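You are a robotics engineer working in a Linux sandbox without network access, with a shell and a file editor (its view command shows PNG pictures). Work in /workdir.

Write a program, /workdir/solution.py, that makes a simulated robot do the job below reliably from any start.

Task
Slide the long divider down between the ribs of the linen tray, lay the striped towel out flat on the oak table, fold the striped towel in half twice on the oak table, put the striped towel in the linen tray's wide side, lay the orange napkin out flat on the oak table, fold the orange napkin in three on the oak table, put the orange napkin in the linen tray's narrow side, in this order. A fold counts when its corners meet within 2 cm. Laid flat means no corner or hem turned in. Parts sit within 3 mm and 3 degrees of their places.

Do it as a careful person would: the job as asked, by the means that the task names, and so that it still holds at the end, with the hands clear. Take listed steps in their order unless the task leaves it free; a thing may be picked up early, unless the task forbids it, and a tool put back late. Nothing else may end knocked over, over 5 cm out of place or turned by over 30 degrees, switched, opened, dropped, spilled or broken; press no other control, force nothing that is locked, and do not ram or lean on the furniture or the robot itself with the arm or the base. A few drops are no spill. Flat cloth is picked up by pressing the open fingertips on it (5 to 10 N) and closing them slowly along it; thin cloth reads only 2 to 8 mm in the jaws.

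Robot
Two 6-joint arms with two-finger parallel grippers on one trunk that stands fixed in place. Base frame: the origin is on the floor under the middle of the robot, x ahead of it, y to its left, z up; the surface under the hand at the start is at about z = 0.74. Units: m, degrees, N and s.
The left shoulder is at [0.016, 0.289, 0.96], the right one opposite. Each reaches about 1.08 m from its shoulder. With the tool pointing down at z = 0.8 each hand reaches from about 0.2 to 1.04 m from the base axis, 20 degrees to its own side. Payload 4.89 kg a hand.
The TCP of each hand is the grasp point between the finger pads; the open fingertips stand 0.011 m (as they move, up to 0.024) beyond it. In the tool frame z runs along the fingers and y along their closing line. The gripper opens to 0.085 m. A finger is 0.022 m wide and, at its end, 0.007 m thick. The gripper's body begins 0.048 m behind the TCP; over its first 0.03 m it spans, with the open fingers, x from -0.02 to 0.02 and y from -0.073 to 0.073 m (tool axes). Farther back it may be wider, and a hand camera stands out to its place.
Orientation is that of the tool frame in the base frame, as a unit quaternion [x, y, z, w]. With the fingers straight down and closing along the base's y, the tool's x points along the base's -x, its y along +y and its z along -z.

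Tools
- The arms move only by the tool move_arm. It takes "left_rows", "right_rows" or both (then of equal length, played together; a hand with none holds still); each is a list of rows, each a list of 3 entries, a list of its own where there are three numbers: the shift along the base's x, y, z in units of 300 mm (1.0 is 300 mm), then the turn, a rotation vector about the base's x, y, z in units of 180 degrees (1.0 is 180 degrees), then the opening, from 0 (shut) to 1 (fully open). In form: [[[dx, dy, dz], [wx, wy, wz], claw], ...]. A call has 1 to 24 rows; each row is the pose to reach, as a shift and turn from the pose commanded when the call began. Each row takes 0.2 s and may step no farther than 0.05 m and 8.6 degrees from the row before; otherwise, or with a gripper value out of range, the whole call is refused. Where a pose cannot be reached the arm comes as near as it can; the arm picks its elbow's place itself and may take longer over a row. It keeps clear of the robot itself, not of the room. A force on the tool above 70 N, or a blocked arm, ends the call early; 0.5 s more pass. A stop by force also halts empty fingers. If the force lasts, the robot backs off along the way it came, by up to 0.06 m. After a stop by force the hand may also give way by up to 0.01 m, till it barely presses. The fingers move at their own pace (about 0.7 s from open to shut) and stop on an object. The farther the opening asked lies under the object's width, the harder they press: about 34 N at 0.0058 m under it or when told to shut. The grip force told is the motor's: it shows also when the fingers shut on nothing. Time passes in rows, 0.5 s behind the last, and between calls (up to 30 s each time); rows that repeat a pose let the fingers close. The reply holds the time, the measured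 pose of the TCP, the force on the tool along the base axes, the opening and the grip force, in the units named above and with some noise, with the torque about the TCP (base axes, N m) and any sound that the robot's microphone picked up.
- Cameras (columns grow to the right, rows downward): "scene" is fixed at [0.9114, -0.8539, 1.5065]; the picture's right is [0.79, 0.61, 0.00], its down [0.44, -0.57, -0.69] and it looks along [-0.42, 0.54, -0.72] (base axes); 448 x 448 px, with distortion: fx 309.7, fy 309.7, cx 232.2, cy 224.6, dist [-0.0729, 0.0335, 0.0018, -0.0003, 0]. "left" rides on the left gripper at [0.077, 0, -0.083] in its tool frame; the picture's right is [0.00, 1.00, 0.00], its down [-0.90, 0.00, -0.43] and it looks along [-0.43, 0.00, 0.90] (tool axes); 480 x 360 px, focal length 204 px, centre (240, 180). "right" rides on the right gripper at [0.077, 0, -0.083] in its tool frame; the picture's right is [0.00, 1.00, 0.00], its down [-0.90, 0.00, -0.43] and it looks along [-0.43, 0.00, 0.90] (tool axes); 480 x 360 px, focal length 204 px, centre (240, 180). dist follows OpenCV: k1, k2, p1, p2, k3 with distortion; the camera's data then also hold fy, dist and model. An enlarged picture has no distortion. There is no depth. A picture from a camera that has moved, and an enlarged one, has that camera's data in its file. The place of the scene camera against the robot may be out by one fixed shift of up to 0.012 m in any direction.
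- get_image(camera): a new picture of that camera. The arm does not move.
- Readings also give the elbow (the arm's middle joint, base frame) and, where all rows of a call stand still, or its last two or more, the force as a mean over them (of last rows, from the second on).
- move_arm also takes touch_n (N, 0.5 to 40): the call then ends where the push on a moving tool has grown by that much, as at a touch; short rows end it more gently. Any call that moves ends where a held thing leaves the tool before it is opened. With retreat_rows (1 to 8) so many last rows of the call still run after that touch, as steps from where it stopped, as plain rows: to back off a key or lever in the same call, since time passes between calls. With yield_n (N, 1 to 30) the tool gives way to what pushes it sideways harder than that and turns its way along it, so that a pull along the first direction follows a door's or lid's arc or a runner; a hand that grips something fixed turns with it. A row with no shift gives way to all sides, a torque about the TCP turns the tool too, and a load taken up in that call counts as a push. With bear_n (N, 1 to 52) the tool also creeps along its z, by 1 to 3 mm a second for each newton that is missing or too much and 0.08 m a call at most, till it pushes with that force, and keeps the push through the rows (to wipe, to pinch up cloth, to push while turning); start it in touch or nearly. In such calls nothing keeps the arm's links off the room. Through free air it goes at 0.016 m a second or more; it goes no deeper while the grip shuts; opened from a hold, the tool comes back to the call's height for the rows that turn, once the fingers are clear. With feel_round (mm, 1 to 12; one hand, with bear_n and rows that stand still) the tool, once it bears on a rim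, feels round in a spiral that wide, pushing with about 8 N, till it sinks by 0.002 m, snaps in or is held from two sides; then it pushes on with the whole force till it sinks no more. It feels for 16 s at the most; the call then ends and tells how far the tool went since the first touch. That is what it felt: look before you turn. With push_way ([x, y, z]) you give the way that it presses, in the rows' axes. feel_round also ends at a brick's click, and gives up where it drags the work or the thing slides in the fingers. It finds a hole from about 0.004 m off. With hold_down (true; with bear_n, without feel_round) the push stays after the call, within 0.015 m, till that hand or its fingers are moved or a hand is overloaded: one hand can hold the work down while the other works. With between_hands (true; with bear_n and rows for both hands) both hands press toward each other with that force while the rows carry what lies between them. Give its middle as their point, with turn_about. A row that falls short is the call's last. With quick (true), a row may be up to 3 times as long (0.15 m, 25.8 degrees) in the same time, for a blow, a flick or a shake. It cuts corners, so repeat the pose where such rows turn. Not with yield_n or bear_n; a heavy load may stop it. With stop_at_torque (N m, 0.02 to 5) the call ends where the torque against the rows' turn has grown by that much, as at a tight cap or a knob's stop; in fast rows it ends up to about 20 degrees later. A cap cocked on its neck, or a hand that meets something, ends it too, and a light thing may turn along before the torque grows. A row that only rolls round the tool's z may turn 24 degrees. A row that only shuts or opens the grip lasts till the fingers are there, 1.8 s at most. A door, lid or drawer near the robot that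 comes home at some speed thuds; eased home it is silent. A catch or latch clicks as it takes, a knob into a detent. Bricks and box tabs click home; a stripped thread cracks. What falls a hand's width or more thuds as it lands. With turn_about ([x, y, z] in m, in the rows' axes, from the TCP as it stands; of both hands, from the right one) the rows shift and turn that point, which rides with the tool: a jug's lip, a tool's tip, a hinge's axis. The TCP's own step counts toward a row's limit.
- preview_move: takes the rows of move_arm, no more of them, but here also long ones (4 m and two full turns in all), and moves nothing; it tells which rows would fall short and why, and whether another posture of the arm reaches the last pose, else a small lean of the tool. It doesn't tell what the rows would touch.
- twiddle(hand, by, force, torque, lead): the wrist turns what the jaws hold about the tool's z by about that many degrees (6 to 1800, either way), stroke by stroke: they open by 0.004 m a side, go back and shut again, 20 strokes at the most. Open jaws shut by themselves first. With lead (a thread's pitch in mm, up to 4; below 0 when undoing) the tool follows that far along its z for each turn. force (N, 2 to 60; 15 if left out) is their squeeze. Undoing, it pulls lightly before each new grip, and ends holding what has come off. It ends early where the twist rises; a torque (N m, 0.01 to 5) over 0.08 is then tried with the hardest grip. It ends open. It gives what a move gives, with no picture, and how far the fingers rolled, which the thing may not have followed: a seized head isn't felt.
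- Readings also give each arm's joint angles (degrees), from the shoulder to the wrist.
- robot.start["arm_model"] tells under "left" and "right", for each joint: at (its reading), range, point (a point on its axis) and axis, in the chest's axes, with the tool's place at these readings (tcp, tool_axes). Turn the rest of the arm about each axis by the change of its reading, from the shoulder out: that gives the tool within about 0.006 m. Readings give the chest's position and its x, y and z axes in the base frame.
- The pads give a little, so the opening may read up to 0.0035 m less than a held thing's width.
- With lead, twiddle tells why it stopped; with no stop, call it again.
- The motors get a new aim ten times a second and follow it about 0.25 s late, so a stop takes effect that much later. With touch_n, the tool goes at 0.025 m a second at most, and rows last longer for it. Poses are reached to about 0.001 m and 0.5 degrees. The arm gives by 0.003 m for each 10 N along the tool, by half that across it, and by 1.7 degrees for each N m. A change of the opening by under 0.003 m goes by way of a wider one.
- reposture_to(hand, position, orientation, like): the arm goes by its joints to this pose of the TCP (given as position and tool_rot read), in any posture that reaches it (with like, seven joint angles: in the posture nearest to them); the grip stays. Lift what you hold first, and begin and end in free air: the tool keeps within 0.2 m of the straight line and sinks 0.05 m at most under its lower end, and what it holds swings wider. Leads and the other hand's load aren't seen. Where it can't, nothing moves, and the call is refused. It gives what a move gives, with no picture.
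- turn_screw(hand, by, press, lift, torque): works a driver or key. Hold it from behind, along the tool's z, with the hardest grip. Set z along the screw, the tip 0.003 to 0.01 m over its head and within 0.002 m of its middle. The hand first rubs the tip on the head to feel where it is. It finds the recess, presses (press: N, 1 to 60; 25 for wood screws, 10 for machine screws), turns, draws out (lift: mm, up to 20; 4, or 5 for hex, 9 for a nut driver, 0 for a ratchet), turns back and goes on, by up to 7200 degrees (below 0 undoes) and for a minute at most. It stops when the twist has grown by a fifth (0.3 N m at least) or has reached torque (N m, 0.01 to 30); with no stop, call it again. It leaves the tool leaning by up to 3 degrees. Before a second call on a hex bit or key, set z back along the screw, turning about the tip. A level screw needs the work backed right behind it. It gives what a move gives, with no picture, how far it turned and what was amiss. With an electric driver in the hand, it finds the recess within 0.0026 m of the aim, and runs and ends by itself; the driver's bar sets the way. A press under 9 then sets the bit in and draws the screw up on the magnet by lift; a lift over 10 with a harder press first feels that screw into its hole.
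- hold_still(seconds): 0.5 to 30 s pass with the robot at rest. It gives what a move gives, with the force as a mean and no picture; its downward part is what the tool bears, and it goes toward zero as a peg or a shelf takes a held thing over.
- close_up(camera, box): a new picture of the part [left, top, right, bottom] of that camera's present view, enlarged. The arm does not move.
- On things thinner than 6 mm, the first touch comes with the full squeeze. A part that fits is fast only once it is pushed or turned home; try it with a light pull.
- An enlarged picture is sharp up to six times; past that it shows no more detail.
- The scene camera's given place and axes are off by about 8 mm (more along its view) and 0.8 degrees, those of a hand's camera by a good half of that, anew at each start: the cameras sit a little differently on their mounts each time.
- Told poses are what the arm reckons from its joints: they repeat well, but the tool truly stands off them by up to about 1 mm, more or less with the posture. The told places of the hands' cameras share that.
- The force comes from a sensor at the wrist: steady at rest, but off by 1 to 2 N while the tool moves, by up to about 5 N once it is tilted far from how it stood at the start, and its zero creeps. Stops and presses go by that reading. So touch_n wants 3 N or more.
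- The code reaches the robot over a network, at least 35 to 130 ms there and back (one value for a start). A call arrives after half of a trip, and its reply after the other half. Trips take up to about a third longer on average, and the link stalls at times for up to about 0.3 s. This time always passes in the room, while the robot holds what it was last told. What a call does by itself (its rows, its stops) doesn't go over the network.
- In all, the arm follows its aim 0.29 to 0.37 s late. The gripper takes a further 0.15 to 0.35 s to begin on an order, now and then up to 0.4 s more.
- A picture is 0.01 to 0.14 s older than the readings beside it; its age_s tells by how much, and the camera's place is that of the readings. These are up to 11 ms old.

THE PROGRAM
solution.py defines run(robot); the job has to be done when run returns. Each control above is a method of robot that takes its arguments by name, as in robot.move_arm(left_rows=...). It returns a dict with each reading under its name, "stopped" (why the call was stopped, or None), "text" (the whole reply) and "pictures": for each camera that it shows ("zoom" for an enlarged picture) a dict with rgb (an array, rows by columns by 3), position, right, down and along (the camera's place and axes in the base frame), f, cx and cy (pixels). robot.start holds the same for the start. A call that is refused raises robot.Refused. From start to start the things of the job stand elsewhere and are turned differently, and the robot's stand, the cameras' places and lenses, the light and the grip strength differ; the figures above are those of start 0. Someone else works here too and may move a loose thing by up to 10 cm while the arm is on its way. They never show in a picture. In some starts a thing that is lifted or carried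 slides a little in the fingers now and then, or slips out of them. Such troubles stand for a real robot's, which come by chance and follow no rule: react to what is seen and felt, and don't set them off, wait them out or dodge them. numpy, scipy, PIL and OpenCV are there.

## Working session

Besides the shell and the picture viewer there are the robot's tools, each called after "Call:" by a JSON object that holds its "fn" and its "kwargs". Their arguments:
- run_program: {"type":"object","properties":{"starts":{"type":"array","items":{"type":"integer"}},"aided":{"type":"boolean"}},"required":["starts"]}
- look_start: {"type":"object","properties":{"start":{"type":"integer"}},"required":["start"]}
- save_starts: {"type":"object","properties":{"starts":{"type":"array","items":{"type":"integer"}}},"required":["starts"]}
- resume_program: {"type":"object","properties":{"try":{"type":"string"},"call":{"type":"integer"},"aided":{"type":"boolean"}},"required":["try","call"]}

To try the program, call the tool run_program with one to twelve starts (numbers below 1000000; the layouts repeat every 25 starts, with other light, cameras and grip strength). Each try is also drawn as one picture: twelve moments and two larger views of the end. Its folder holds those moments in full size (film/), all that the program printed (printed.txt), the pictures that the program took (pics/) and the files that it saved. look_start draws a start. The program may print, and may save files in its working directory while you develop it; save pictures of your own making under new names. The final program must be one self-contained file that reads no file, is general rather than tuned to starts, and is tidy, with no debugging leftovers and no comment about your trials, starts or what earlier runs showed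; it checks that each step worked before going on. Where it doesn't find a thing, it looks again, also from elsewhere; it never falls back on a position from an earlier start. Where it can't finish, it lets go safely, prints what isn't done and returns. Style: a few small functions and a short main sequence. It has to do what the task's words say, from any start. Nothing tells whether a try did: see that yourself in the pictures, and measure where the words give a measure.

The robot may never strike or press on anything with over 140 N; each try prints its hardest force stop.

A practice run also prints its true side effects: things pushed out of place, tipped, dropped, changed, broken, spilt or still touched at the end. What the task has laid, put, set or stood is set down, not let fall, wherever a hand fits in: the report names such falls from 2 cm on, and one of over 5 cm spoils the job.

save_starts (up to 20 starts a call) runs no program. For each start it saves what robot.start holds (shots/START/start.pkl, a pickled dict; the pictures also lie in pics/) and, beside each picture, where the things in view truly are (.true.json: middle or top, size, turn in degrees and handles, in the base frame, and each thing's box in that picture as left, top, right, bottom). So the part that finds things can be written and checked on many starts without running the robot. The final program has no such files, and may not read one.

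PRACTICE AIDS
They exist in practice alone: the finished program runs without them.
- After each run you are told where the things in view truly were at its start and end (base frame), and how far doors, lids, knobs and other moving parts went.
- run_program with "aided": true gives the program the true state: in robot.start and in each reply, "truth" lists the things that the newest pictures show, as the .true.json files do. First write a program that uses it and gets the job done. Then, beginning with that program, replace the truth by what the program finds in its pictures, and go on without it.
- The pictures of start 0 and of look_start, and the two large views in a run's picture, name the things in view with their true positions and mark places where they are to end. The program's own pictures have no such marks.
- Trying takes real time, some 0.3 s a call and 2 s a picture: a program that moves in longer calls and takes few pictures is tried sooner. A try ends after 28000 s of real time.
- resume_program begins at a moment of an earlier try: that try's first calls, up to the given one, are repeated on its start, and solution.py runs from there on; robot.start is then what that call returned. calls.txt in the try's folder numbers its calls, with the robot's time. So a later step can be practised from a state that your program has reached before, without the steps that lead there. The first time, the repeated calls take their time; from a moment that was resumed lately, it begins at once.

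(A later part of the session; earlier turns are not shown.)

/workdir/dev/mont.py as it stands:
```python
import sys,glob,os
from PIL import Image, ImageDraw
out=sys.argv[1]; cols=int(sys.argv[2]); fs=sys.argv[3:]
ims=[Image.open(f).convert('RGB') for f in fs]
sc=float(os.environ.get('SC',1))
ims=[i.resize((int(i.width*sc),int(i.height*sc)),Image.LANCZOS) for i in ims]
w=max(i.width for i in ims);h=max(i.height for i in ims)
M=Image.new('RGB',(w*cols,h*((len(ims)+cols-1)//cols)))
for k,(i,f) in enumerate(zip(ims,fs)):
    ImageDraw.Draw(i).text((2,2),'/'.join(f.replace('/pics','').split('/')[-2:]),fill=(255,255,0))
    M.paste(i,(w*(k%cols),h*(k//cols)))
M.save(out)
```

```bash
cd /workdir && cat dev/e.py && cat dev/dbg.py && cat dev/b.sh dev/at.sh dev/sum.py
```

```text
KEYS = [0.591, 0.653, 0.662, 0.657, 0.746, 0.608, 0.689, 0.633, 0.619, 0.73, 0.712, 0.593]
def variant(k): return dict(k=k, off=[0.06, 0.066][k % 2], to=[0.052, 0.058][k // 2 % 2], car=[0.062, 0.07][k // 4 % 2], roll=[48, 55][k % 3 == 0])
def flatten(b, N, tab, L):
    edge = tab[0] - 0.39; x = max(edge + 0.03, 0.25)
    for k in range(2):
        p, q, P, Q = side(outline(N), -X); m = at(p + q) / 2; a = heading(p - q) % 180 - 90
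        def G(x, a=0): return {"right": (at([x, m[1]]), tool(a, np.interp(x, [0.25, 0.4], [-25, 0])))}
        s = x - edge + 0.04; drag(b, G(m[0] + s, a), G(x), gap=0.08)
        drag(b, G(x + 0.065), G(x), G(x), G(x), G(x), G(x + 0.09), gap=0.08); top_view(b, N, "comb")
        pull(b, N, X, max(edge + 0.03, 0.28 if N == TOWEL else 0.38) + L)
        if top_view(b, N, "flat") > 0.96: return True
def stow(b, N, tab, w, L, off, V):
    b.go({"right": (at([0.5, -0.5], 0.25), tool(45))})
    p, q, P, Q = side(outline(N), Y); d = flat(p + q - P - Q); x = tab[0] - 0.285; edge = tab[1] + 0.6
    tow(b, "left", at(p + q) / 2 - d * 0.075, heading(d), [at([x, tab[1] - 0.08]), at([x, edge - 0.1])], off=-90, pitch=-12)
    snap(b, "left", "towed"); p, q, P, Q = side(outline(N), Y); d = flat(p + q - P - Q)
    drag(b, {"left": (at(p + q) / 2 - d * 0.08, tool(heading(d) - 90, -12))}, {"left": (at([x, edge - 0.08 + 0.023]), tool(0, -12))}, gap=0.07)
    snap(b, "left", "over"); log("> o" + mm(own(N)[:, 1] - edge)); p, q, P, Q = side(outline(N), Y)
    p = at([min(p[0], q[0]) + off, edge]); edge_bite(b, p, V["roll"])
    D = way(w["yaw"] + 90); mid = at(w["top"]); goal = mid + D * (min(0.145, L / 2 + 0.03) - L)
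    sweep(b, "left", p, -Y, 1, ((0.03, 0.07, 35), (0.06, 0.16, 15), (0.08, L + 0.075, 0)), step=0.025); show(b, "hang", at(p - Y * 0.1, 0.17), 0.2)
    sweep(b, "left", goal, D, 1, ((L - 0.005, L + 0.075, 0),), step=0.03, hold=6)
    sweep(b, "left", goal, D, 1, ((L - 0.005, L, 0), (L - 0.02, L - 0.03, 10), (L - 0.085, L - 0.078, 30), (0.055, 0.06, 30), (0.025, 0.024, 28)), step=0.02)
    drop(b, "left", -D); tray_view(b, N, mid)
def towel(b, V, tab, t):
    N = TOWEL; p, q, P, Q = side(outline(N), X); a = heading(P - Q) % 180 - 90; edge = tab[0] - 0.39
    b.go({"right": (at((P + Q) / 2, 0.15), tool(a))})
    drag(b, one("right", (P + Q) / 2 + way(a) * 0.022, a), one("right", [0.42, tab[1] - 0.43], 0), one("right", [max(edge + 0.03, 0.28), tab[1] - 0.43], 0), gap=0.08); top_view(b, N, "towed")
    if not flatten(b, N, tab, 0.448): return
    c = own(N); m = at(c.mean(0)); v = flat(c[0] - c[2]); p, q = at(c[0] - v * 0.035) - m, at(c[2] + v * 0.035) - m
    a = heading(c[0] + c[1] - c[2] - c[3]) % 360; goal = at([min(tab[0] - 0.135, 0.56), tab[1] - 0.335])
    def two(s): R = turn(UP, (121 - a) * s); o = m + (goal - m) * s; return loose({"left": (o + R.apply(p), R * tool(-30, -18 * (1 - s))), "right": (o + R.apply(q), R * tool(120))})
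    drag(b, *map(two, np.linspace(0, 1, 10)), gap=0.04); top_view(b, N, "spun", 31)
    c = own(N); p, q = at(c[0] + c[1]) / 2, at(c[3] + c[2]) / 2; v = flat(p - q)
    g = pair(at(p - v * 0.022), at(q + v * 0.022)); pinch(b, g, 0.04)
    u = lay(b, g, 0.125, at([goal[0] + 0.03, tab[1] - 0.3]), 105); top_view(b, N, "fold1", 15); errs(b, N, "E1", u, ((1, 0), (2, 3)))
    c = own(N); q = at(c[3] + c[2]) / 2; d = at(c[0] + c[1]) / 2 - q; d[2] = 0; L = np.linalg.norm(d); d = flat(d); p = q + np.cross(d, UP) * V["off"]
    bite(b, "right", p, d, -1, OPEN, V["to"]); b.go({"left": (at([0.55, tab[1] + 0.3], 0.25), tool(-45))})
    sweep(b, "right", p, d, -1, ((0.06, 0.05, 10), (0.11, 0.055, -35), (0.14, 0.055, -45), (0.37, 0.06, -45), (L - 0.023, 0.018, -45)), step=0.025); snap(b, "right", "down")
    drop(b, "right", d); top_view(b, N, "fold2", 15); errs(b, N, "E2", d, ALL)
    if np.ptp(own(N), axis=0).max() > 0.05: return
    stow(b, N, tab, t["linen tray's wide side"], 0.225, V["car"], V); errs(b, N, "E3", -X, ALL)
    return True
def napkin(b, V, tab, t):
    N = NAPKIN; L = 0.277; log("> |")
    c = own(N); a = heading(c[2] - c[3]) + 90; x = max(0.42, tab[0] - 0.29)
    b.go({"left": (at([0.45, tab[1] + 0.15], 0.25), tool(-45)), "right": (at(c.mean(0) - X * 0.1, 0.15), tool(a))})
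    drag(b, one("right", outline(N).mean(0) - way(a) * 0.015, a), one("right", [x, tab[1] - 0.28], 0), gap=0.08); top_view(b, N, "ntowed")
    pull(b, N, X, x + 0.2); top_view(b, N, "npulled")
    if not flatten(b, N, tab, L): return
    p, q, P, Q = side(own(N), X); v = flat(p - q); u = flat(P + Q - p - q)
    g = pair(at(p + (P - p) / 3 - v * 0.02), at(q + (Q - q) / 3 + v * 0.02)); pinch(b, g, 0.04); mid, _, pose = frame(g); R = L / 3 - 0.01
    b.go(pose(mid, 0.012), pose(mid + u * R * 0.4, 0.044), pose(mid + u * R, 0.055), pose(mid + u * R * 1.6, 0.04), pose(mid + u * 2 * R, 0.01), step=0.015)
    release(b, g, shift=u * 0.02); top_view(b, N, "z"); fit(N, "Ez")
    stow(b, N, tab, t["linen tray's narrow side"], 0.27, 0.048, V); fit(N, "E3")
def run(robot):
    b = Arms(robot); note(b); t = dict(KNOWN); tab = np.array(t["oak table"]["top"])
    V = variant(KEYS.index(t["linen tray"]["centre"][0])); log(V)
    towel(b, V, tab, t) and napkin(b, V, tab, t)
import pickle, time
np.set_printoptions(precision=4, suppress=True, linewidth=200)
TOWEL, NAPKIN = "striped towel", "orange napkin"
KNOWN = {}; COUNT = [0]
def log(*a):
    with open("log.txt", "a") as f: print(*a, file=f)
def mm(v): return str(np.round(np.asarray(v) * 1000).astype(int).tolist()).replace(" ", "")
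def note(b):
    KNOWN.update({x["name"]: x for x in (b.last.get("truth") or [])})
    extra = [l for l in b.last["text"].split("\n") if not l.startswith(("left_", "right_", "chest", "time", "left joints", "right joints", "hardest")) and "stops so far" not in l]
    if extra: log("   !", b.last["time"], " | ".join(extra)[:200])
def own(N): return np.array(KNOWN[N]["own_corners"])
def outline(N): return np.array(KNOWN[N]["corners"])
def grips(b, hs): return " ".join("%s%.1f/%d" % (h[0], b.width(h) * 1000, b.last[h + "_gripper_force"]) for h in hs)
def keep(tag, p, rep=None):
    cv2.imwrite(f"s{COUNT[0]:02d}_{tag}.png", p["rgb"][..., ::-1])
    if rep: pickle.dump(dict(pic=p, truth=rep.get("truth")), open(f"s{COUNT[0]:02d}_{tag}.pkl", "wb"))
    COUNT[0] += 1
def snap(b, h, tag=""):
    rep = b.robot.get_image(camera=h); keep(h[0] + tag, rep["pictures"][h], rep)
    KNOWN.update({x["name"]: x for x in (rep.get("truth") or [])})
def show(b, tag, c, rad=0.27):
    if not hasattr(b, "scene"): b.scene = b.robot.get_image(camera="scene")["pictures"]["scene"]
    p = b.scene; d = np.array(c) - p["position"]; z = d @ p["along"]
    u, v, r = p["cx"] + p["f"] * (d @ p["right"]) / z, p["cy"] + p["f"] * (d @ p["down"]) / z, p["f"] * rad / z
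    rep = b.robot.close_up(camera="scene", box=[int(np.clip(x, 0, 448)) for x in (u - r, v - 0.75 * r, u + r, v + 0.75 * r)])
    keep(tag, rep["pictures"]["zoom"], rep); KNOWN.update({x["name"]: x for x in (rep.get("truth") or [])})
def report(b, N, tag):
    t = KNOWN[N]; c = own(N)
    log("##", tag, "t", b.last["time"], "open", t["lies_open"], "top", t["top_z"], "sides", mm(np.linalg.norm(c - np.roll(c, 1, 0), axis=1)), "own", mm(c), "outline", mm(outline(N)[:, :2]))
    return t["lies_open"]
def top_view(b, N, tag, line=90):
    c = outline(N).mean(0); v = way(line); r = tool(line, -5)
    b.go({"left": (at([0.5, c[1] + 0.42], 0.21), tool(-45)), "right": (np.maximum(at(c - v * 0.04, 0.36) + r.apply([-0.077, 0, 0.107]), [0.40, -9, 0]), r, OPEN)})
    snap(b, "right", tag)
    return report(b, N, tag)
def fit(N, tag):
    o = outline(N); log(">", tag + mm(np.linalg.norm(own(N)[:, None, :2] - o[None, :, :2], axis=2).min(1)) + mm(np.linalg.norm(o - np.roll(o, 1, 0), axis=1)))
#!/bin/bash
cd /workdir; cat dev/m1.py dev/dbg.py dev/c1.py dev/e.py > solution.py; for a in "$@"; do echo "$a" >> solution.py; done; python3 -c "import solution"
#!/bin/bash
# usage: at.sh RUN TAG -> call number of the move before that report
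t=$(grep "## $2 " runs/$1/log.txt | head -1 | awk '{print $4}'); grep " $t s move_arm" runs/$1/calls.txt | tail -1
import sys,glob,re
for d in sorted(glob.glob(f'runs/{sys.argv[1]}_*'),key=lambda d:int(d.split('start')[1])):
    out=[]
    for l in open(d+'/log.txt'):
        if l.startswith('{'): out.append(re.sub(r"['{} ]","",l.strip()))
        elif l.startswith('## EXC'): out.append(l.strip())
        elif l.startswith('##'): w=l.split(); out.append(f'{w[1]}:{w[5]}')
        elif l.startswith('>'): out.append(l[1:].strip().replace('|','\n'))
        elif l.startswith('   !'): out.append('!'+('LEANT' if 'leant' in l else 'reach' if 'out of reach' in l else 'left' if 'held thing' in l else 'force' if 'force' in l else l[5:60]))
    print(d.split('_')[1][5:],' '.join(out))
```

```bash
cd /workdir && python3 dev/sum.py 038; ls runs/038_start2; grep -n '!' runs/038_start2/log.txt | head; 
```

```text
0 k:0,off:0.06,to:0.052,car:0.062,roll:55 towed:0.71 !left comb:0.57 flat:0.63 !left !left comb:0.55 !force flat:0.6
1 k:1,off:0.066,to:0.052,car:0.062,roll:48 towed:0.7 !left comb:0.56 flat:0.59 !left !left comb:0.73 flat:0.93
2 k:2,off:0.06,to:0.058,car:0.062,roll:48 towed:0.7 !left !left comb:0.55 flat:0.67 !left comb:0.83 flat:1.0 spun:1.0 l2.7/19 r2.3/19 fold1:0.53 E1[-5,-9,3,-8] B r3.0/2 fold2:0.26 E2[-7,-15,-8,4,-4,-22] !force !force !force !force !left o[-713,-722,-711,-716] B l0.0/14 tray:0.26 E3[-16,3,2,9,-22,-2] 
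 !left ntowed:0.68 npulled:0.75 !left comb:0.65 flat:0.89 !left comb:0.97 flat:0.97 l5.7/1 r1.9/19 z:0.39 Ez[0,25,0,33][68,296,84,293] !force !force !force !force !left o[-677,-951,-974,-707] B l0.0/16 tray:0.39 E3[0,25,0,33][68,296,84,293]
3 k:3,off:0.066,to:0.058,car:0.062,roll:55 towed:0.71 !left comb:0.55 flat:0.69 comb:0.67 flat:1.0 spun:1.0 l2.5/32 r2.5/27 fold1:0.53 E1[0,-7,0,-5] B r2.5/33 fold2:0.27 E2[-8,-2,-8,1,3,-4] !force !force !left !force !force !left o[-713,-721,-709,-720] B l0.0/27 tray:0.27 E3[-4,7,-1,8,-3,-4] 
 !left ntowed:0.42 npulled:0.78 !left !left comb:0.71 flat:0.94 !left !left comb:0.99 flat:0.98 l2.0/26 r1.7/26 z:0.47 Ez[36,34,0,0][266,118,275,109] !force !force !force !force o[-701,-974,-997,-722] B l0.0/27 tray:0.47 E3[36,34,0,0][266,118,275,109]
4 k:4,off:0.06,to:0.052,car:0.07,roll:48 towed:0.7 !left comb:0.55 flat:0.69 !left comb:0.81 flat:1.0 spun:1.0 l2.4/34 r2.4/35 fold1:0.52 E1[-3,-6,4,-7] B r3.2/4 fold2:0.27 E2[-12,-10,-7,4,-2,-18] !force !force !left !left !force !force o[-711,-719,-708,-720] B l0.0/28 tray:0.27 E3[-13,9,2,8,-18,-3] 
 !left ntowed:0.47 npulled:0.79 comb:0.76 flat:0.99 l1.6/33 r2.0/34 z:0.35 Ez[27,18,0,37][274,85,277,80] !force !force !force !force o[-722,-993,-1014,-773] B l0.0/28 !reach !reach !reach !reach tray:0.35 E3[27,18,0,37][274,85,277,80]
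5 k:8,off:0.06,to:0.052,car:0.062,roll:48 towed:0.71 !left comb:0.53 !force flat:0.53 !left comb:0.6 !force !force !force flat:0.58
6 k:9,off:0.066,to:0.052,car:0.062,roll:55 towed:0.72 !left !left comb:0.54 flat:0.67 !left comb:0.67 flat:1.0 spun:1.0 l2.5/28 r2.5/28 fold1:0.53 E1[-4,-7,4,-8] B r2.0/4 fold2:0.29 E2[-195,-13,-7,4,6,-12]
9 k:10,off:0.06,to:0.058,car:0.062,roll:48 towed:0.72 !left comb:0.57 flat:0.69 !left comb:0.66 flat:1.0 spun:1.0 l2.4/45 r2.4/44 fold1:0.53 E1[-5,-8,4,-8] B r2.4/45 fold2:0.28 E2[-16,-12,-8,4,-6,-16] !force !force !force !force !reach o[-707,-716,-709,-719] B l0.0/34 tray:0.28 E3[-16,12,2,9,-17,2] 
 !left ntowed:0.4 npulled:0.69 comb:0.61 flat:0.92 !left comb:0.97 flat:0.99 l1.7/45 r1.7/45 z:0.41 Ez[43,25,0,0][113,264,84,275] !force !force !force !force !reach o[-723,-987,-1020,-745] B l0.0/32 tray:0.41 E3[43,25,0,0][113,264,84,275]
11 k:11,off:0.066,to:0.058,car:0.062,roll:48 towed:0.71 !left comb:0.54 flat:0.67 !left comb:0.53 flat:0.63
13 k:6,off:0.06,to:0.058,car:0.07,roll:55 towed:0.72 comb:0.58 flat:0.59 !left comb:0.73 flat:0.92
16 k:5,off:0.066,to:0.052,car:0.07,roll:48 towed:0.7 !left !left comb:0.58 flat:0.66 !left !left !left comb:0.54 flat:0.58
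23 k:7,off:0.066,to:0.058,car:0.07,roll:48 towed:0.72 !left !left comb:0.54 !force flat:0.54 !left !left comb:0.58 flat:0.66
calls.txt
film
film.png
log.txt
pics
printed.txt
s00_rtowed.pkl
s00_rtowed.png
s01_rcomb.pkl
s01_rcomb.png
s02_rflat.pkl
s02_rflat.png
s03_rcomb.pkl
s03_rcomb.png
s04_rflat.pkl
s04_rflat.png
s05_rspun.pkl
s05_rspun.png
s06_rfold1.pkl
s06_rfold1.png
s07_rtun.pkl
s07_rtun.png
s08_rfree.pkl
s08_rfree.png
s09_rdown.pkl
s09_rdown.png
s10_rfold2.pkl
s10_rfold2.png
s11_ltowed.pkl
s11_ltowed.png
s12_lover.pkl
s12_lover.png
s13_le1.pkl
s13_le1.png
s14_le3.pkl
s14_le3.png
s15_hang.pkl
s15_hang.png
s16_ltray.pkl
s16_ltray.png
s17_rntowed.pkl
s17_rntowed.png
s18_rnpulled.pkl
s18_rnpulled.png
s19_rcomb.pkl
s19_rcomb.png
s20_rflat.pkl
s20_rflat.png
s21_rcomb.pkl
s21_rcomb.png
s22_rflat.pkl
s22_rflat.png
s23_rz.pkl
s23_rz.png
s24_ltowed.pkl
s24_ltowed.png
s25_lover.pkl
s25_lover.png
s26_le1.pkl
s26_le1.png
s27_le3.pkl
s27_le3.png
s28_hang.pkl
s28_hang.png
s29_ltray.pkl
s29_ltray.png
solution.py
3:   ! 25.2 stopped in row 2 (right hand): the held thing left the tool; the commanded pose is now the measured one
4:   ! 34.4 stopped in row 2 (right hand): the held thing left the tool; the commanded pose is now the measured one
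7:   ! 72.3 stopped in row 2 (right hand): the held thing left the tool; the commanded pose is now the measured one
17:   ! 173.2 stopped in row 7 (left hand): the force on the tool passed its limit at 70 N (the readings are from after the stop); the commanded pose is now the measured one
18:   ! 174.3 stopped in row 3 (left hand): the force on the tool passed its limit at 70 N (the readings are from after the stop); the commanded pose is now the measured one
19:   ! 190.3 stopped in row 20 (left hand): the force on the tool passed its limit at 74 N (the readings are from after the stop); the commanded pose is now the measured one
20:   ! 192.0 stopped in row 2 (left hand): the force on the tool passed its limit at 70 N (the readings are from after the stop); the commanded pose is now the measured one
21:   ! 196.8 stopped in row 2 (left hand): the held thing left the tool; the commanded pose is now the measured one
27:   ! 242.3 stopped in row 3 (right hand): the held thing left the tool; the commanded pose is now the measured one
30:   ! 276.1 stopped in row 2 (right hand): the held thing left the tool; the commanded pose is now the measured one
```

View /workdir/start0/pics/000_scene.png

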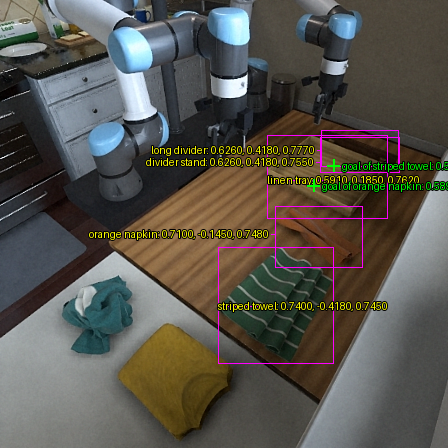

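```bash
cd /workdir && SC=0.6 python3 dev/mont.py /tmp/a.png 5 runs/038_start2/s*.png; sed -n 85,112p runs/038_start2/calls.txt | cut -c1-220
```

```text
85 143.8 s move_arm
86 143.8 s get_image
87 145.7 s move_arm
88 149.2 s move_arm
89 151.7 s move_arm
90 151.8 s get_image
91 155.5 s move_arm
92 160.9 s move_arm
93 162.0 s move_arm
94 162.0 s get_image
95 163.7 s move_arm
96 165.2 s move_arm
97 166.2 s move_arm
98 168.1 s move_arm
99 168.1 s get_image
100 171.2 s move_arm
101 173.2 s move_arm
102 174.3 s move_arm
103 176.3 s move_arm
104 181.8 s move_arm
105 184.4 s move_arm
106 185.7 s move_arm
107 185.7 s get_image
108 190.3 s move_arm
109 192.0 s move_arm
110 193.2 s move_arm
111 194.3 s move_arm
112 195.1 s move_arm
```

View /tmp/a.png

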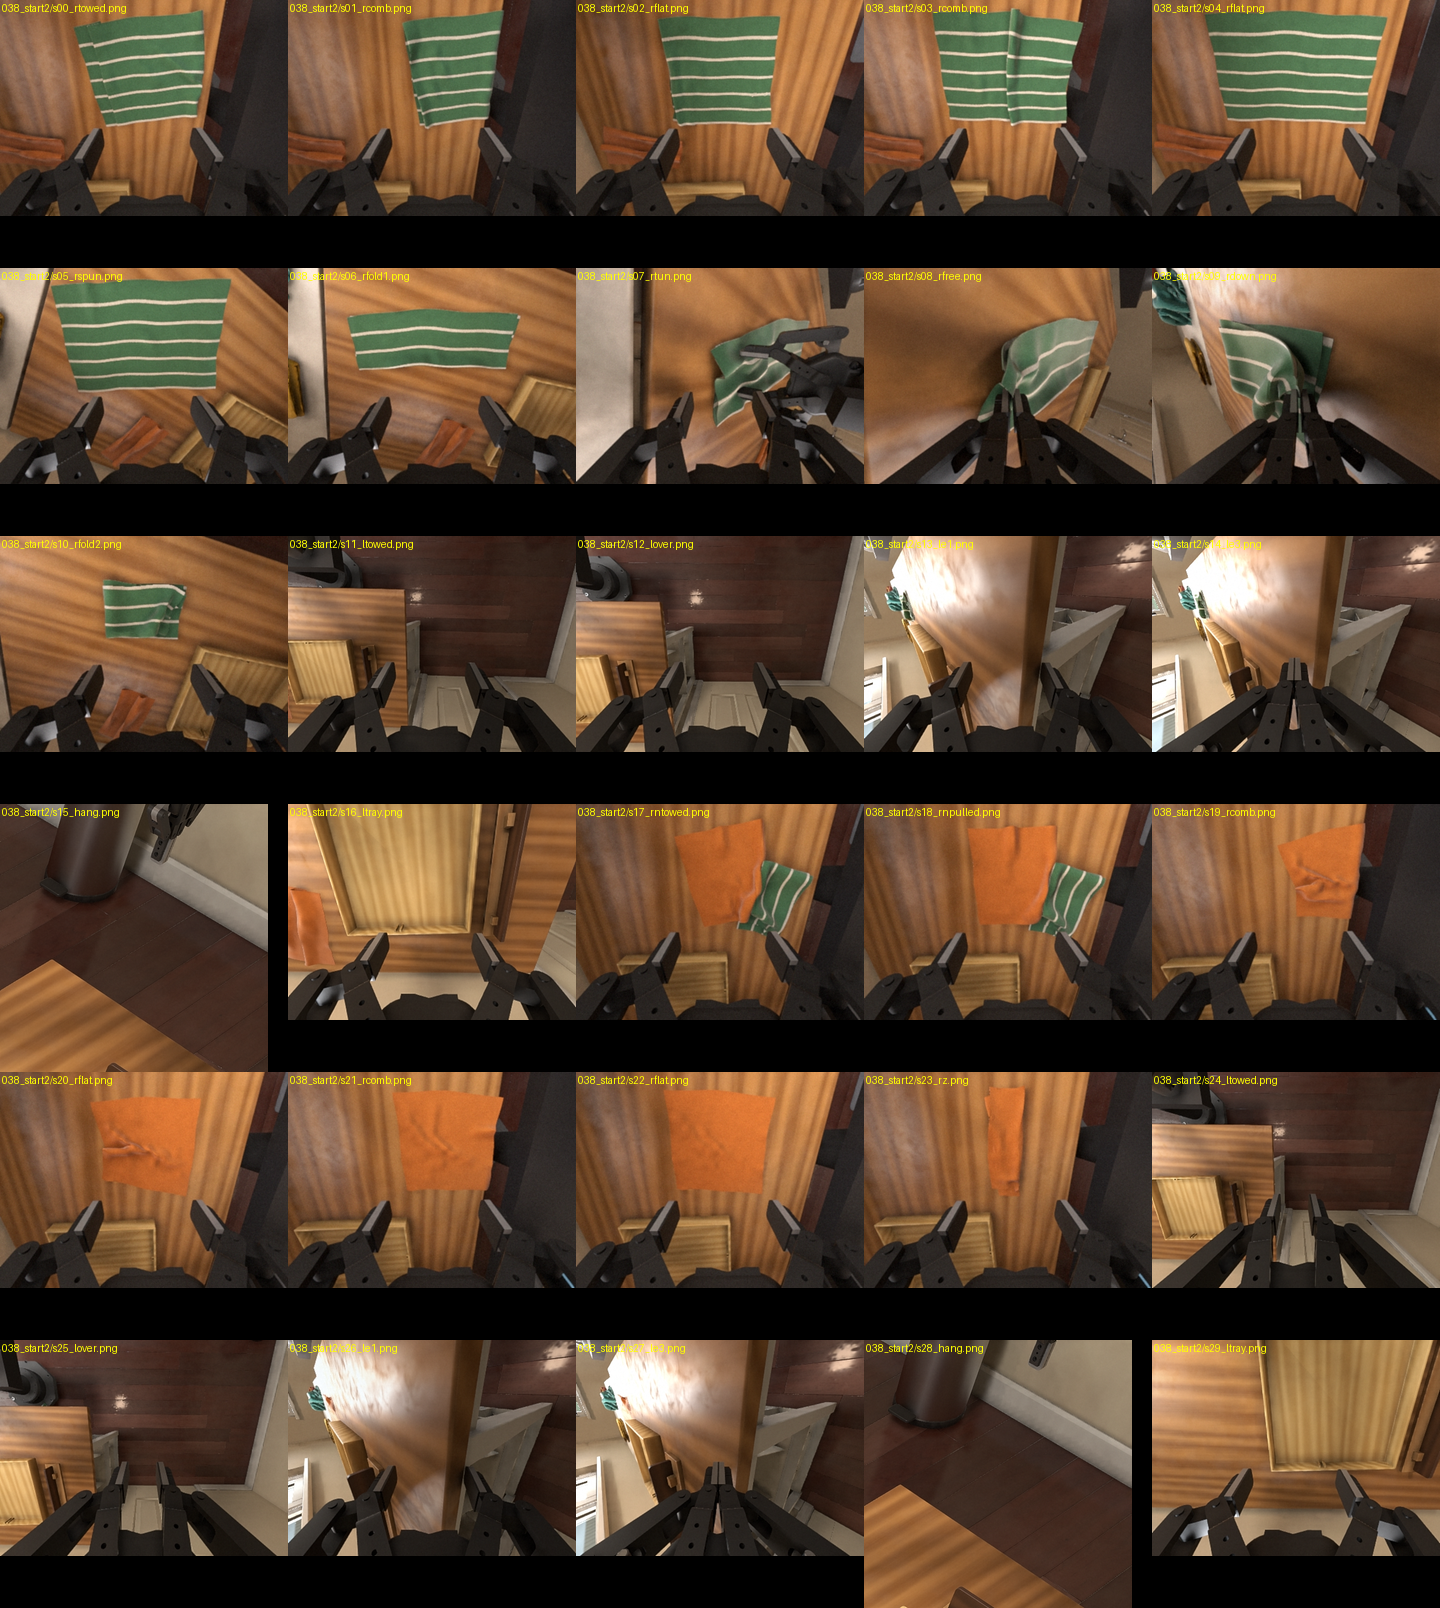

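```bash
cd /workdir; ls runs/038_start2/film; cat runs/038_start2/printed.txt | tail -20 | cut -c1-300; grep '## fold2' runs/038_start2/log.txt; diff <(sed -n '/^def run/,$p' runs/037_start2/solution.py) /dev/null | cut -c1-260
```

```text
00_0s.png
01_24s.png
02_47s.png
03_66s.png
04_89s.png
05_114s.png
06_149s.png
07_192s.png
08_229s.png
09_269s.png
10_340s.png
11_422s.png
## fold2 t 168.1 open 0.26 top 0.779 sides [22,9,30,8] own [[344,107,741],[342,98,743],[366,109,758],[360,104,756]] outline [[344,107],[385,-105],[531,-74],[486,131]]
1,11d0
< def run(robot):
<     b = Arms(robot); note(b); N = TOWEL; show(b, "s", [0.6, 0.1, 0.74], 0.4); t = dict(KNOWN); tx, ty = 0.63, 0.22; d = -Y
<     b.go({"right": (at([0.5, -0.4], 0.25), tool(90)), "left": (at([0.45, 0.15], 0.15), tool(0))})
<     p = at(own(N).mean(0)) + X * 0.066 - Y * 0.075; x = tx - 0.285
<     tow(b, "left", p, 90, [at([x, ty - 0.08]), at([x, ty + 0.6 - 0.075 + 0.022])], off=-90, pitch=-12); snap(b, "left", "towed"); errs(b, N, "E", Y, ALL); report(b, N, "towed")
<     p = at([own(N)[:, 0].mean() + 0.05, ty + 0.6]); edge_bite(b, p)
<     w = t["linen tray's wide side"]; yaw = w["yaw"] + 90; mid = at(w["top"]); goal = mid - way(yaw + 90) * 0.02 - way(yaw) * 0.085; D = way(yaw + 8)
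<     b.go(*({"left": (at(p + d * s, z), rolled(d, roll, 1))} for s, z, roll in ((0.03, 0.07, 35), (0.06, 0.16, 15), (0.08, 0.3, 0))), step=0.025); show(b, "hang", at(p + d * 0.1, 0.17), 0.2); errs(b, N, "H", UP, ALL)
<     b.go({"left": (at(goal + D * 0.22, 0.3), rolled(D, 0, 1))}, step=0.03, hold=8); show(b, "carry", at(mid, 0.15), 0.25)
<     b.go(*({"left": (at(goal + D * s, z), rolled(D, roll, 1))} for s, z, roll in ((0.22, 0.23, 0), (0.205, 0.2, 10), (0.14, 0.15, 30), (0.055, 0.06, 30), (0.025, 0.022, 28))), step=0.02); show(b, "in", at(mid), 0.2); snap(b, "left", "in")
<     drop(b, "left", -D); tray_view(b, N, mid); errs(b, N, "E3", -way(yaw), ALL); show(b, "end", at(mid), 0.2)
```

View /workdir/runs/038_start2/film.png

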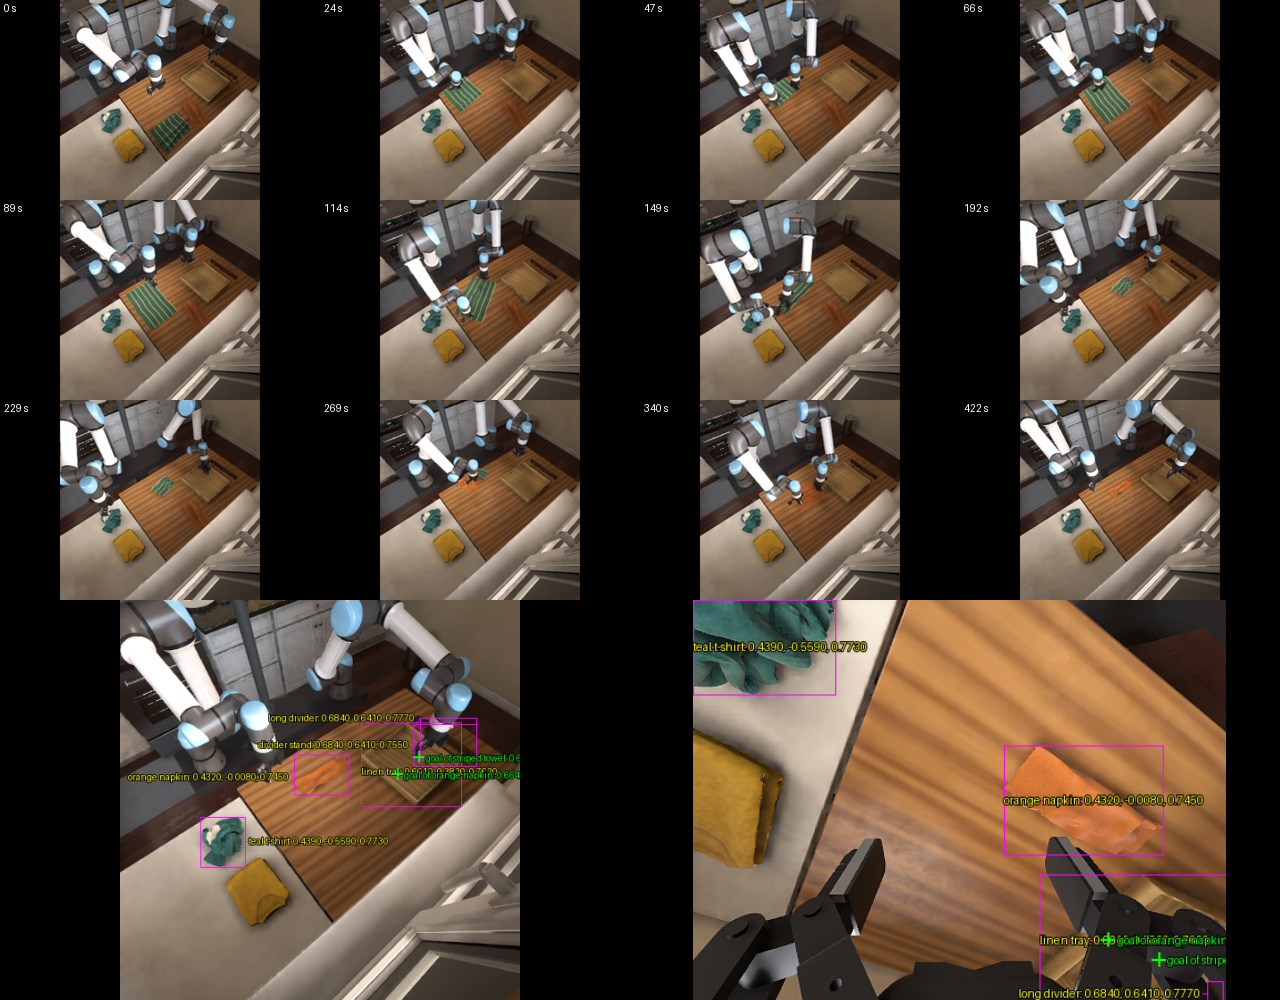

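```bash
cd /workdir && python3 -c "
import json,glob
for s in (0,2,9):
    for f in glob.glob(f'shots/{s}/pics/*scene.true.json'):
        t=json.load(open(f)); t=t if isinstance(t,list) else t.get('things',t)
        for x in t: print(s,{k:v for k,v in x.items() if k not in ('box','own_corners')})
" | cut -c1-330 | head -24; ls runs/007_start0/*.png | head -30; SC=0.8 python3 dev/mont.py /tmp/a.png 4 runs/007_start{0,9,4,22}/01_*.png runs/007_start{0,9,4,22}/03_*.png
```

```text
0 {'name': 'linen tray', 'centre': [0.591, 0.185, 0.762], 'size': [0.35, 0.36, 0.045], 'yaw': -92.0, 'tilt': 0, 'foot_top_z': [0.74, 0.785]}
0 {'name': 'long divider', 'centre': [0.626, 0.418, 0.777], 'size': [0.344, 0.008, 0.05], 'yaw': 0.0, 'tilt': 0, 'foot_top_z': [0.752, 0.802]}
0 {'name': 'striped towel', 'centre': [0.74, -0.418, 0.745], 'corners': [[0.644, -0.277, 0.741], [0.63, -0.559, 0.758], [0.855, -0.56, 0.741], [0.835, -0.274, 0.741]], 'top_z': 0.767, 'lies_open': 0.48}
0 {'name': 'oak table', 'top': [0.58, 0.02, 0.74], 'size': [1.2, 0.78], 'yaw': -90.0}
0 {'name': "linen tray's wide side", 'top': [0.593, 0.256, 0.745], 'size': [0.194, 0.344], 'yaw': -92.0}
0 {'name': 'orange napkin', 'centre': [0.71, -0.145, 0.748], 'corners': [[0.569, -0.175, 0.741], [0.812, -0.228, 0.741], [0.861, -0.111, 0.741], [0.604, -0.048, 0.741]], 'top_z': 0.773, 'lies_open': 0.45}
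0 {'name': "linen tray's narrow side", 'top': [0.589, 0.084, 0.745], 'size': [0.134, 0.344], 'yaw': -92.0}
0 {'name': 'divider stand', 'centre': [0.626, 0.418, 0.755], 'size': [0.36, 0.07, 0.03], 'yaw': 0.0, 'tilt': 0, 'foot_top_z': [0.74, 0.77]}
2 {'name': 'linen tray', 'centre': [0.662, 0.382, 0.762], 'size': [0.35, 0.36, 0.045], 'yaw': -88.0, 'tilt': 0, 'foot_top_z': [0.74, 0.785]}
2 {'name': 'long divider', 'centre': [0.684, 0.641, 0.777], 'size': [0.344, 0.008, 0.05], 'yaw': 2.0, 'tilt': 0, 'foot_top_z': [0.752, 0.802]}
2 {'name': 'striped towel', 'centre': [0.83, -0.22, 0.745], 'corners': [[0.727, -0.084, 0.741], [0.726, -0.365, 0.758], [0.952, -0.356, 0.741], [0.918, -0.072, 0.741]], 'top_z': 0.768, 'lies_open': 0.48}
2 {'name': 'oak table', 'top': [0.63, 0.22, 0.74], 'size': [1.2, 0.78], 'yaw': -90.0}
2 {'name': "linen tray's wide side", 'top': [0.66, 0.453, 0.745], 'size': [0.194, 0.344], 'yaw': -88.0}
2 {'name': 'orange napkin', 'centre': [0.849, 0.046, 0.744], 'corners': [[0.707, 0.003, 0.753], [0.959, -0.05, 0.741], [0.994, 0.108, 0.741], [0.734, 0.134, 0.741]], 'top_z': 0.759, 'lies_open': 0.52}
2 {'name': "linen tray's narrow side", 'top': [0.665, 0.281, 0.745], 'size': [0.134, 0.344], 'yaw': -88.0}
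2 {'name': 'divider stand', 'centre': [0.684, 0.641, 0.755], 'size': [0.36, 0.07, 0.03], 'yaw': 2.0, 'tilt': 0, 'foot_top_z': [0.74, 0.77]}
9 {'name': 'linen tray', 'centre': [0.712, 0.38, 0.762], 'size': [0.35, 0.36, 0.045], 'yaw': -92.0, 'tilt': 0, 'foot_top_z': [0.74, 0.785]}
9 {'name': 'long divider', 'centre': [0.732, 0.618, 0.777], 'size': [0.344, 0.008, 0.05], 'yaw': 0.0, 'tilt': 0, 'foot_top_z': [0.752, 0.802]}
9 {'name': 'striped towel', 'centre': [0.886, -0.227, 0.745], 'corners': [[0.791, -0.083, 0.743], [0.774, -0.368, 0.757], [1.001, -0.37, 0.741], [0.983, -0.084, 0.741]], 'top_z': 0.763, 'lies_open': 0.49}
9 {'name': 'oak table', 'top': [0.68, 0.22, 0.74], 'size': [1.2, 0.78], 'yaw': -90.0}
9 {'name': "linen tray's wide side", 'top': [0.715, 0.451, 0.745], 'size': [0.194, 0.344], 'yaw': -92.0}
9 {'name': 'orange napkin', 'centre': [0.83, 0.066, 0.747], 'corners': [[0.689, 0.085, 0.741], [0.728, -0.038, 0.756], [0.962, 0.057, 0.741], [0.935, 0.179, 0.741]], 'top_z': 0.773, 'lies_open': 0.46}
9 {'name': "linen tray's narrow side", 'top': [0.708, 0.279, 0.745], 'size': [0.134, 0.344], 'yaw': -92.0}
runs/007_start0/film.pngTraceback (most recent call last):
  File "/workdir/dev/mont.py", line 4, in <module>
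    ims=[Image.open(f).convert('RGB') for f in fs]
         ~~~~~~~~~~^^^
    fp = builtins.open(filename, "rb")
FileNotFoundError: [Errno 2] No such file or directory: 'runs/007_start0/01_*.png'
```

View /tmp/a.png

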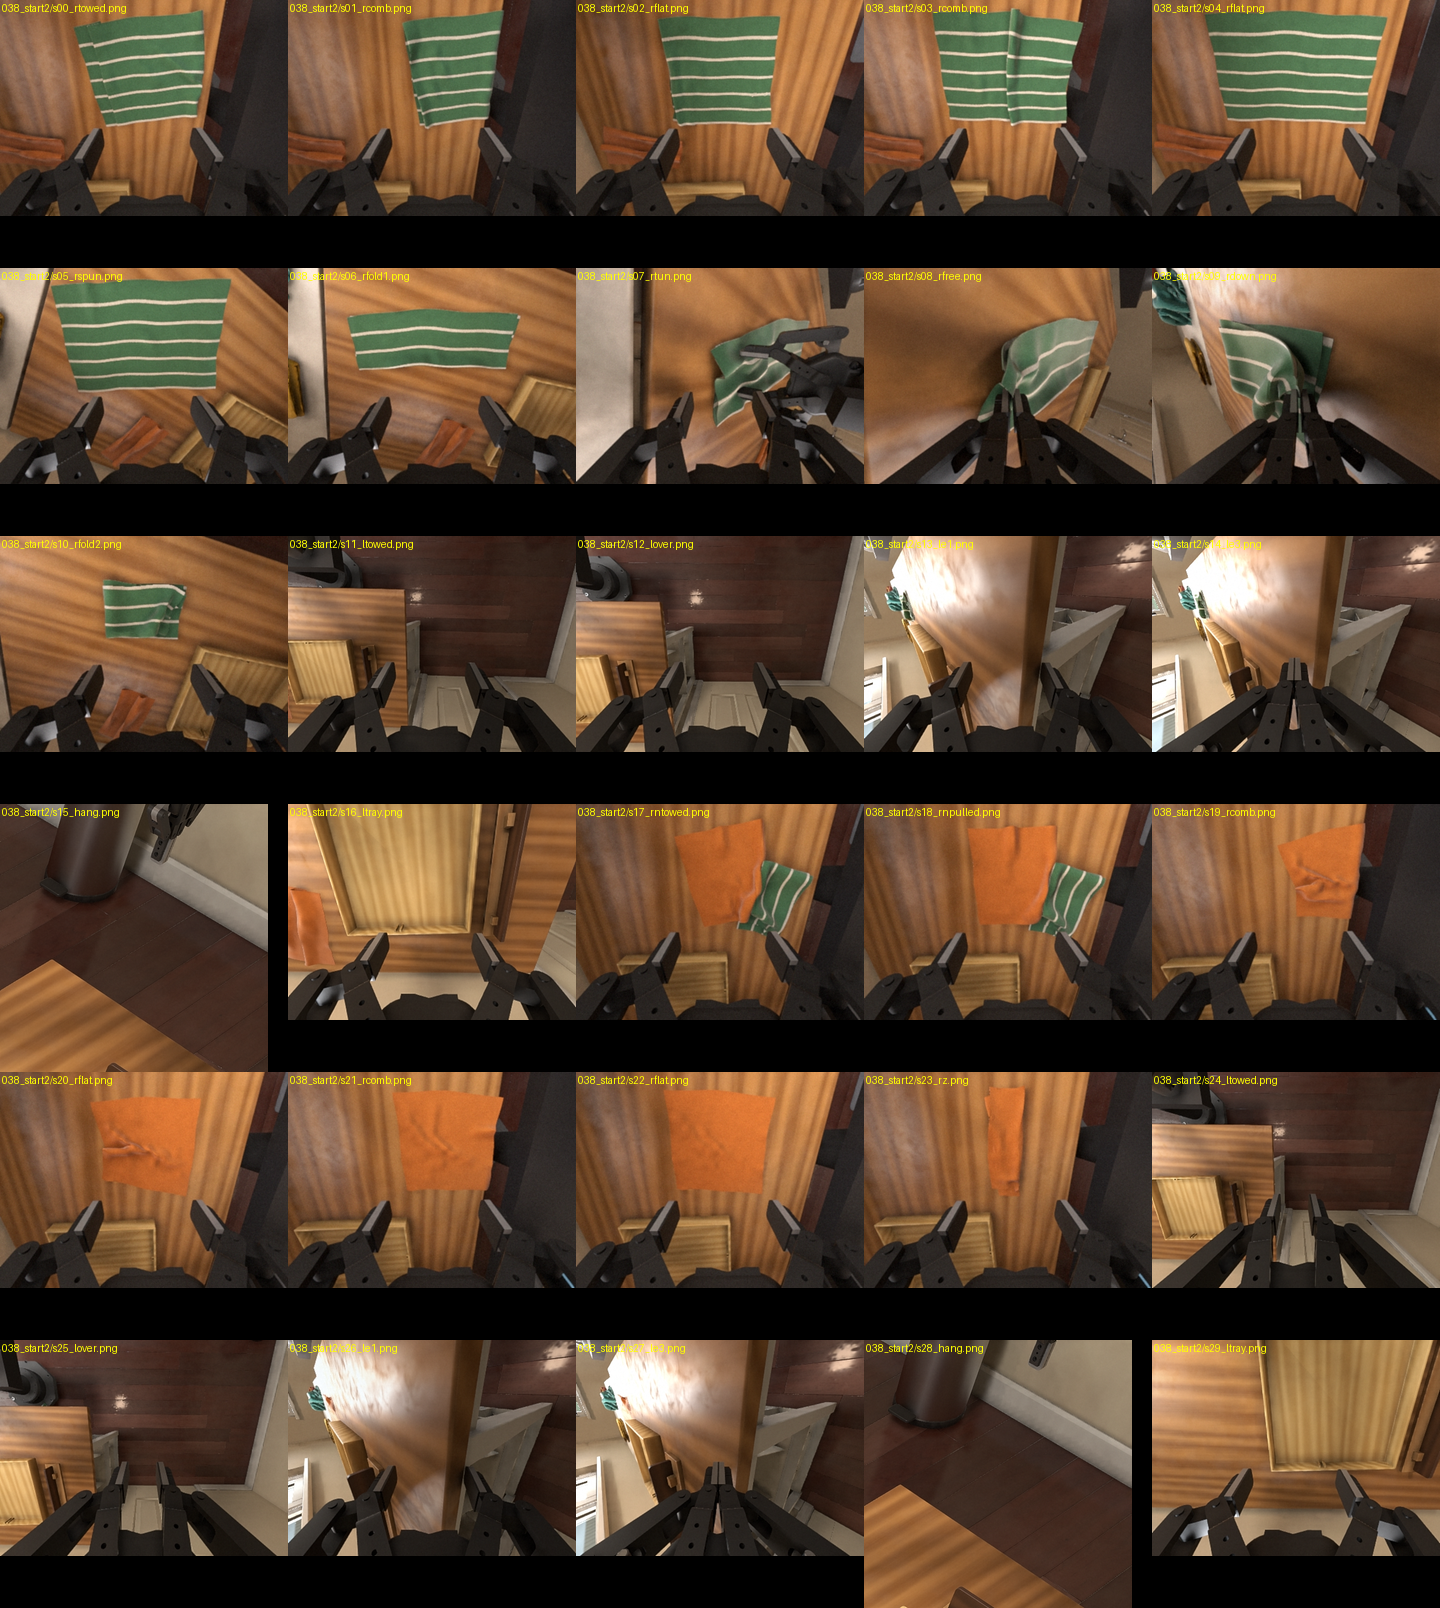

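```bash
cd /workdir && python3 -c "
import pickle,glob,cv2,numpy as np
ims=[]
for tag in ('01','03'):
  row=[]
  for s in (0,9,4):
    r=pickle.load(open(glob.glob(f'runs/007_start{s}/{tag}_*.pkl')[0],'rb'))
    p=list(r['pictures'].values())[0]; row.append(p['rgb'][:250,:,::-1])
  ims.append(np.hstack(row))
cv2.imwrite('/tmp/b.png',np.vstack(ims))
" && echo ok
```

```text
ok
```

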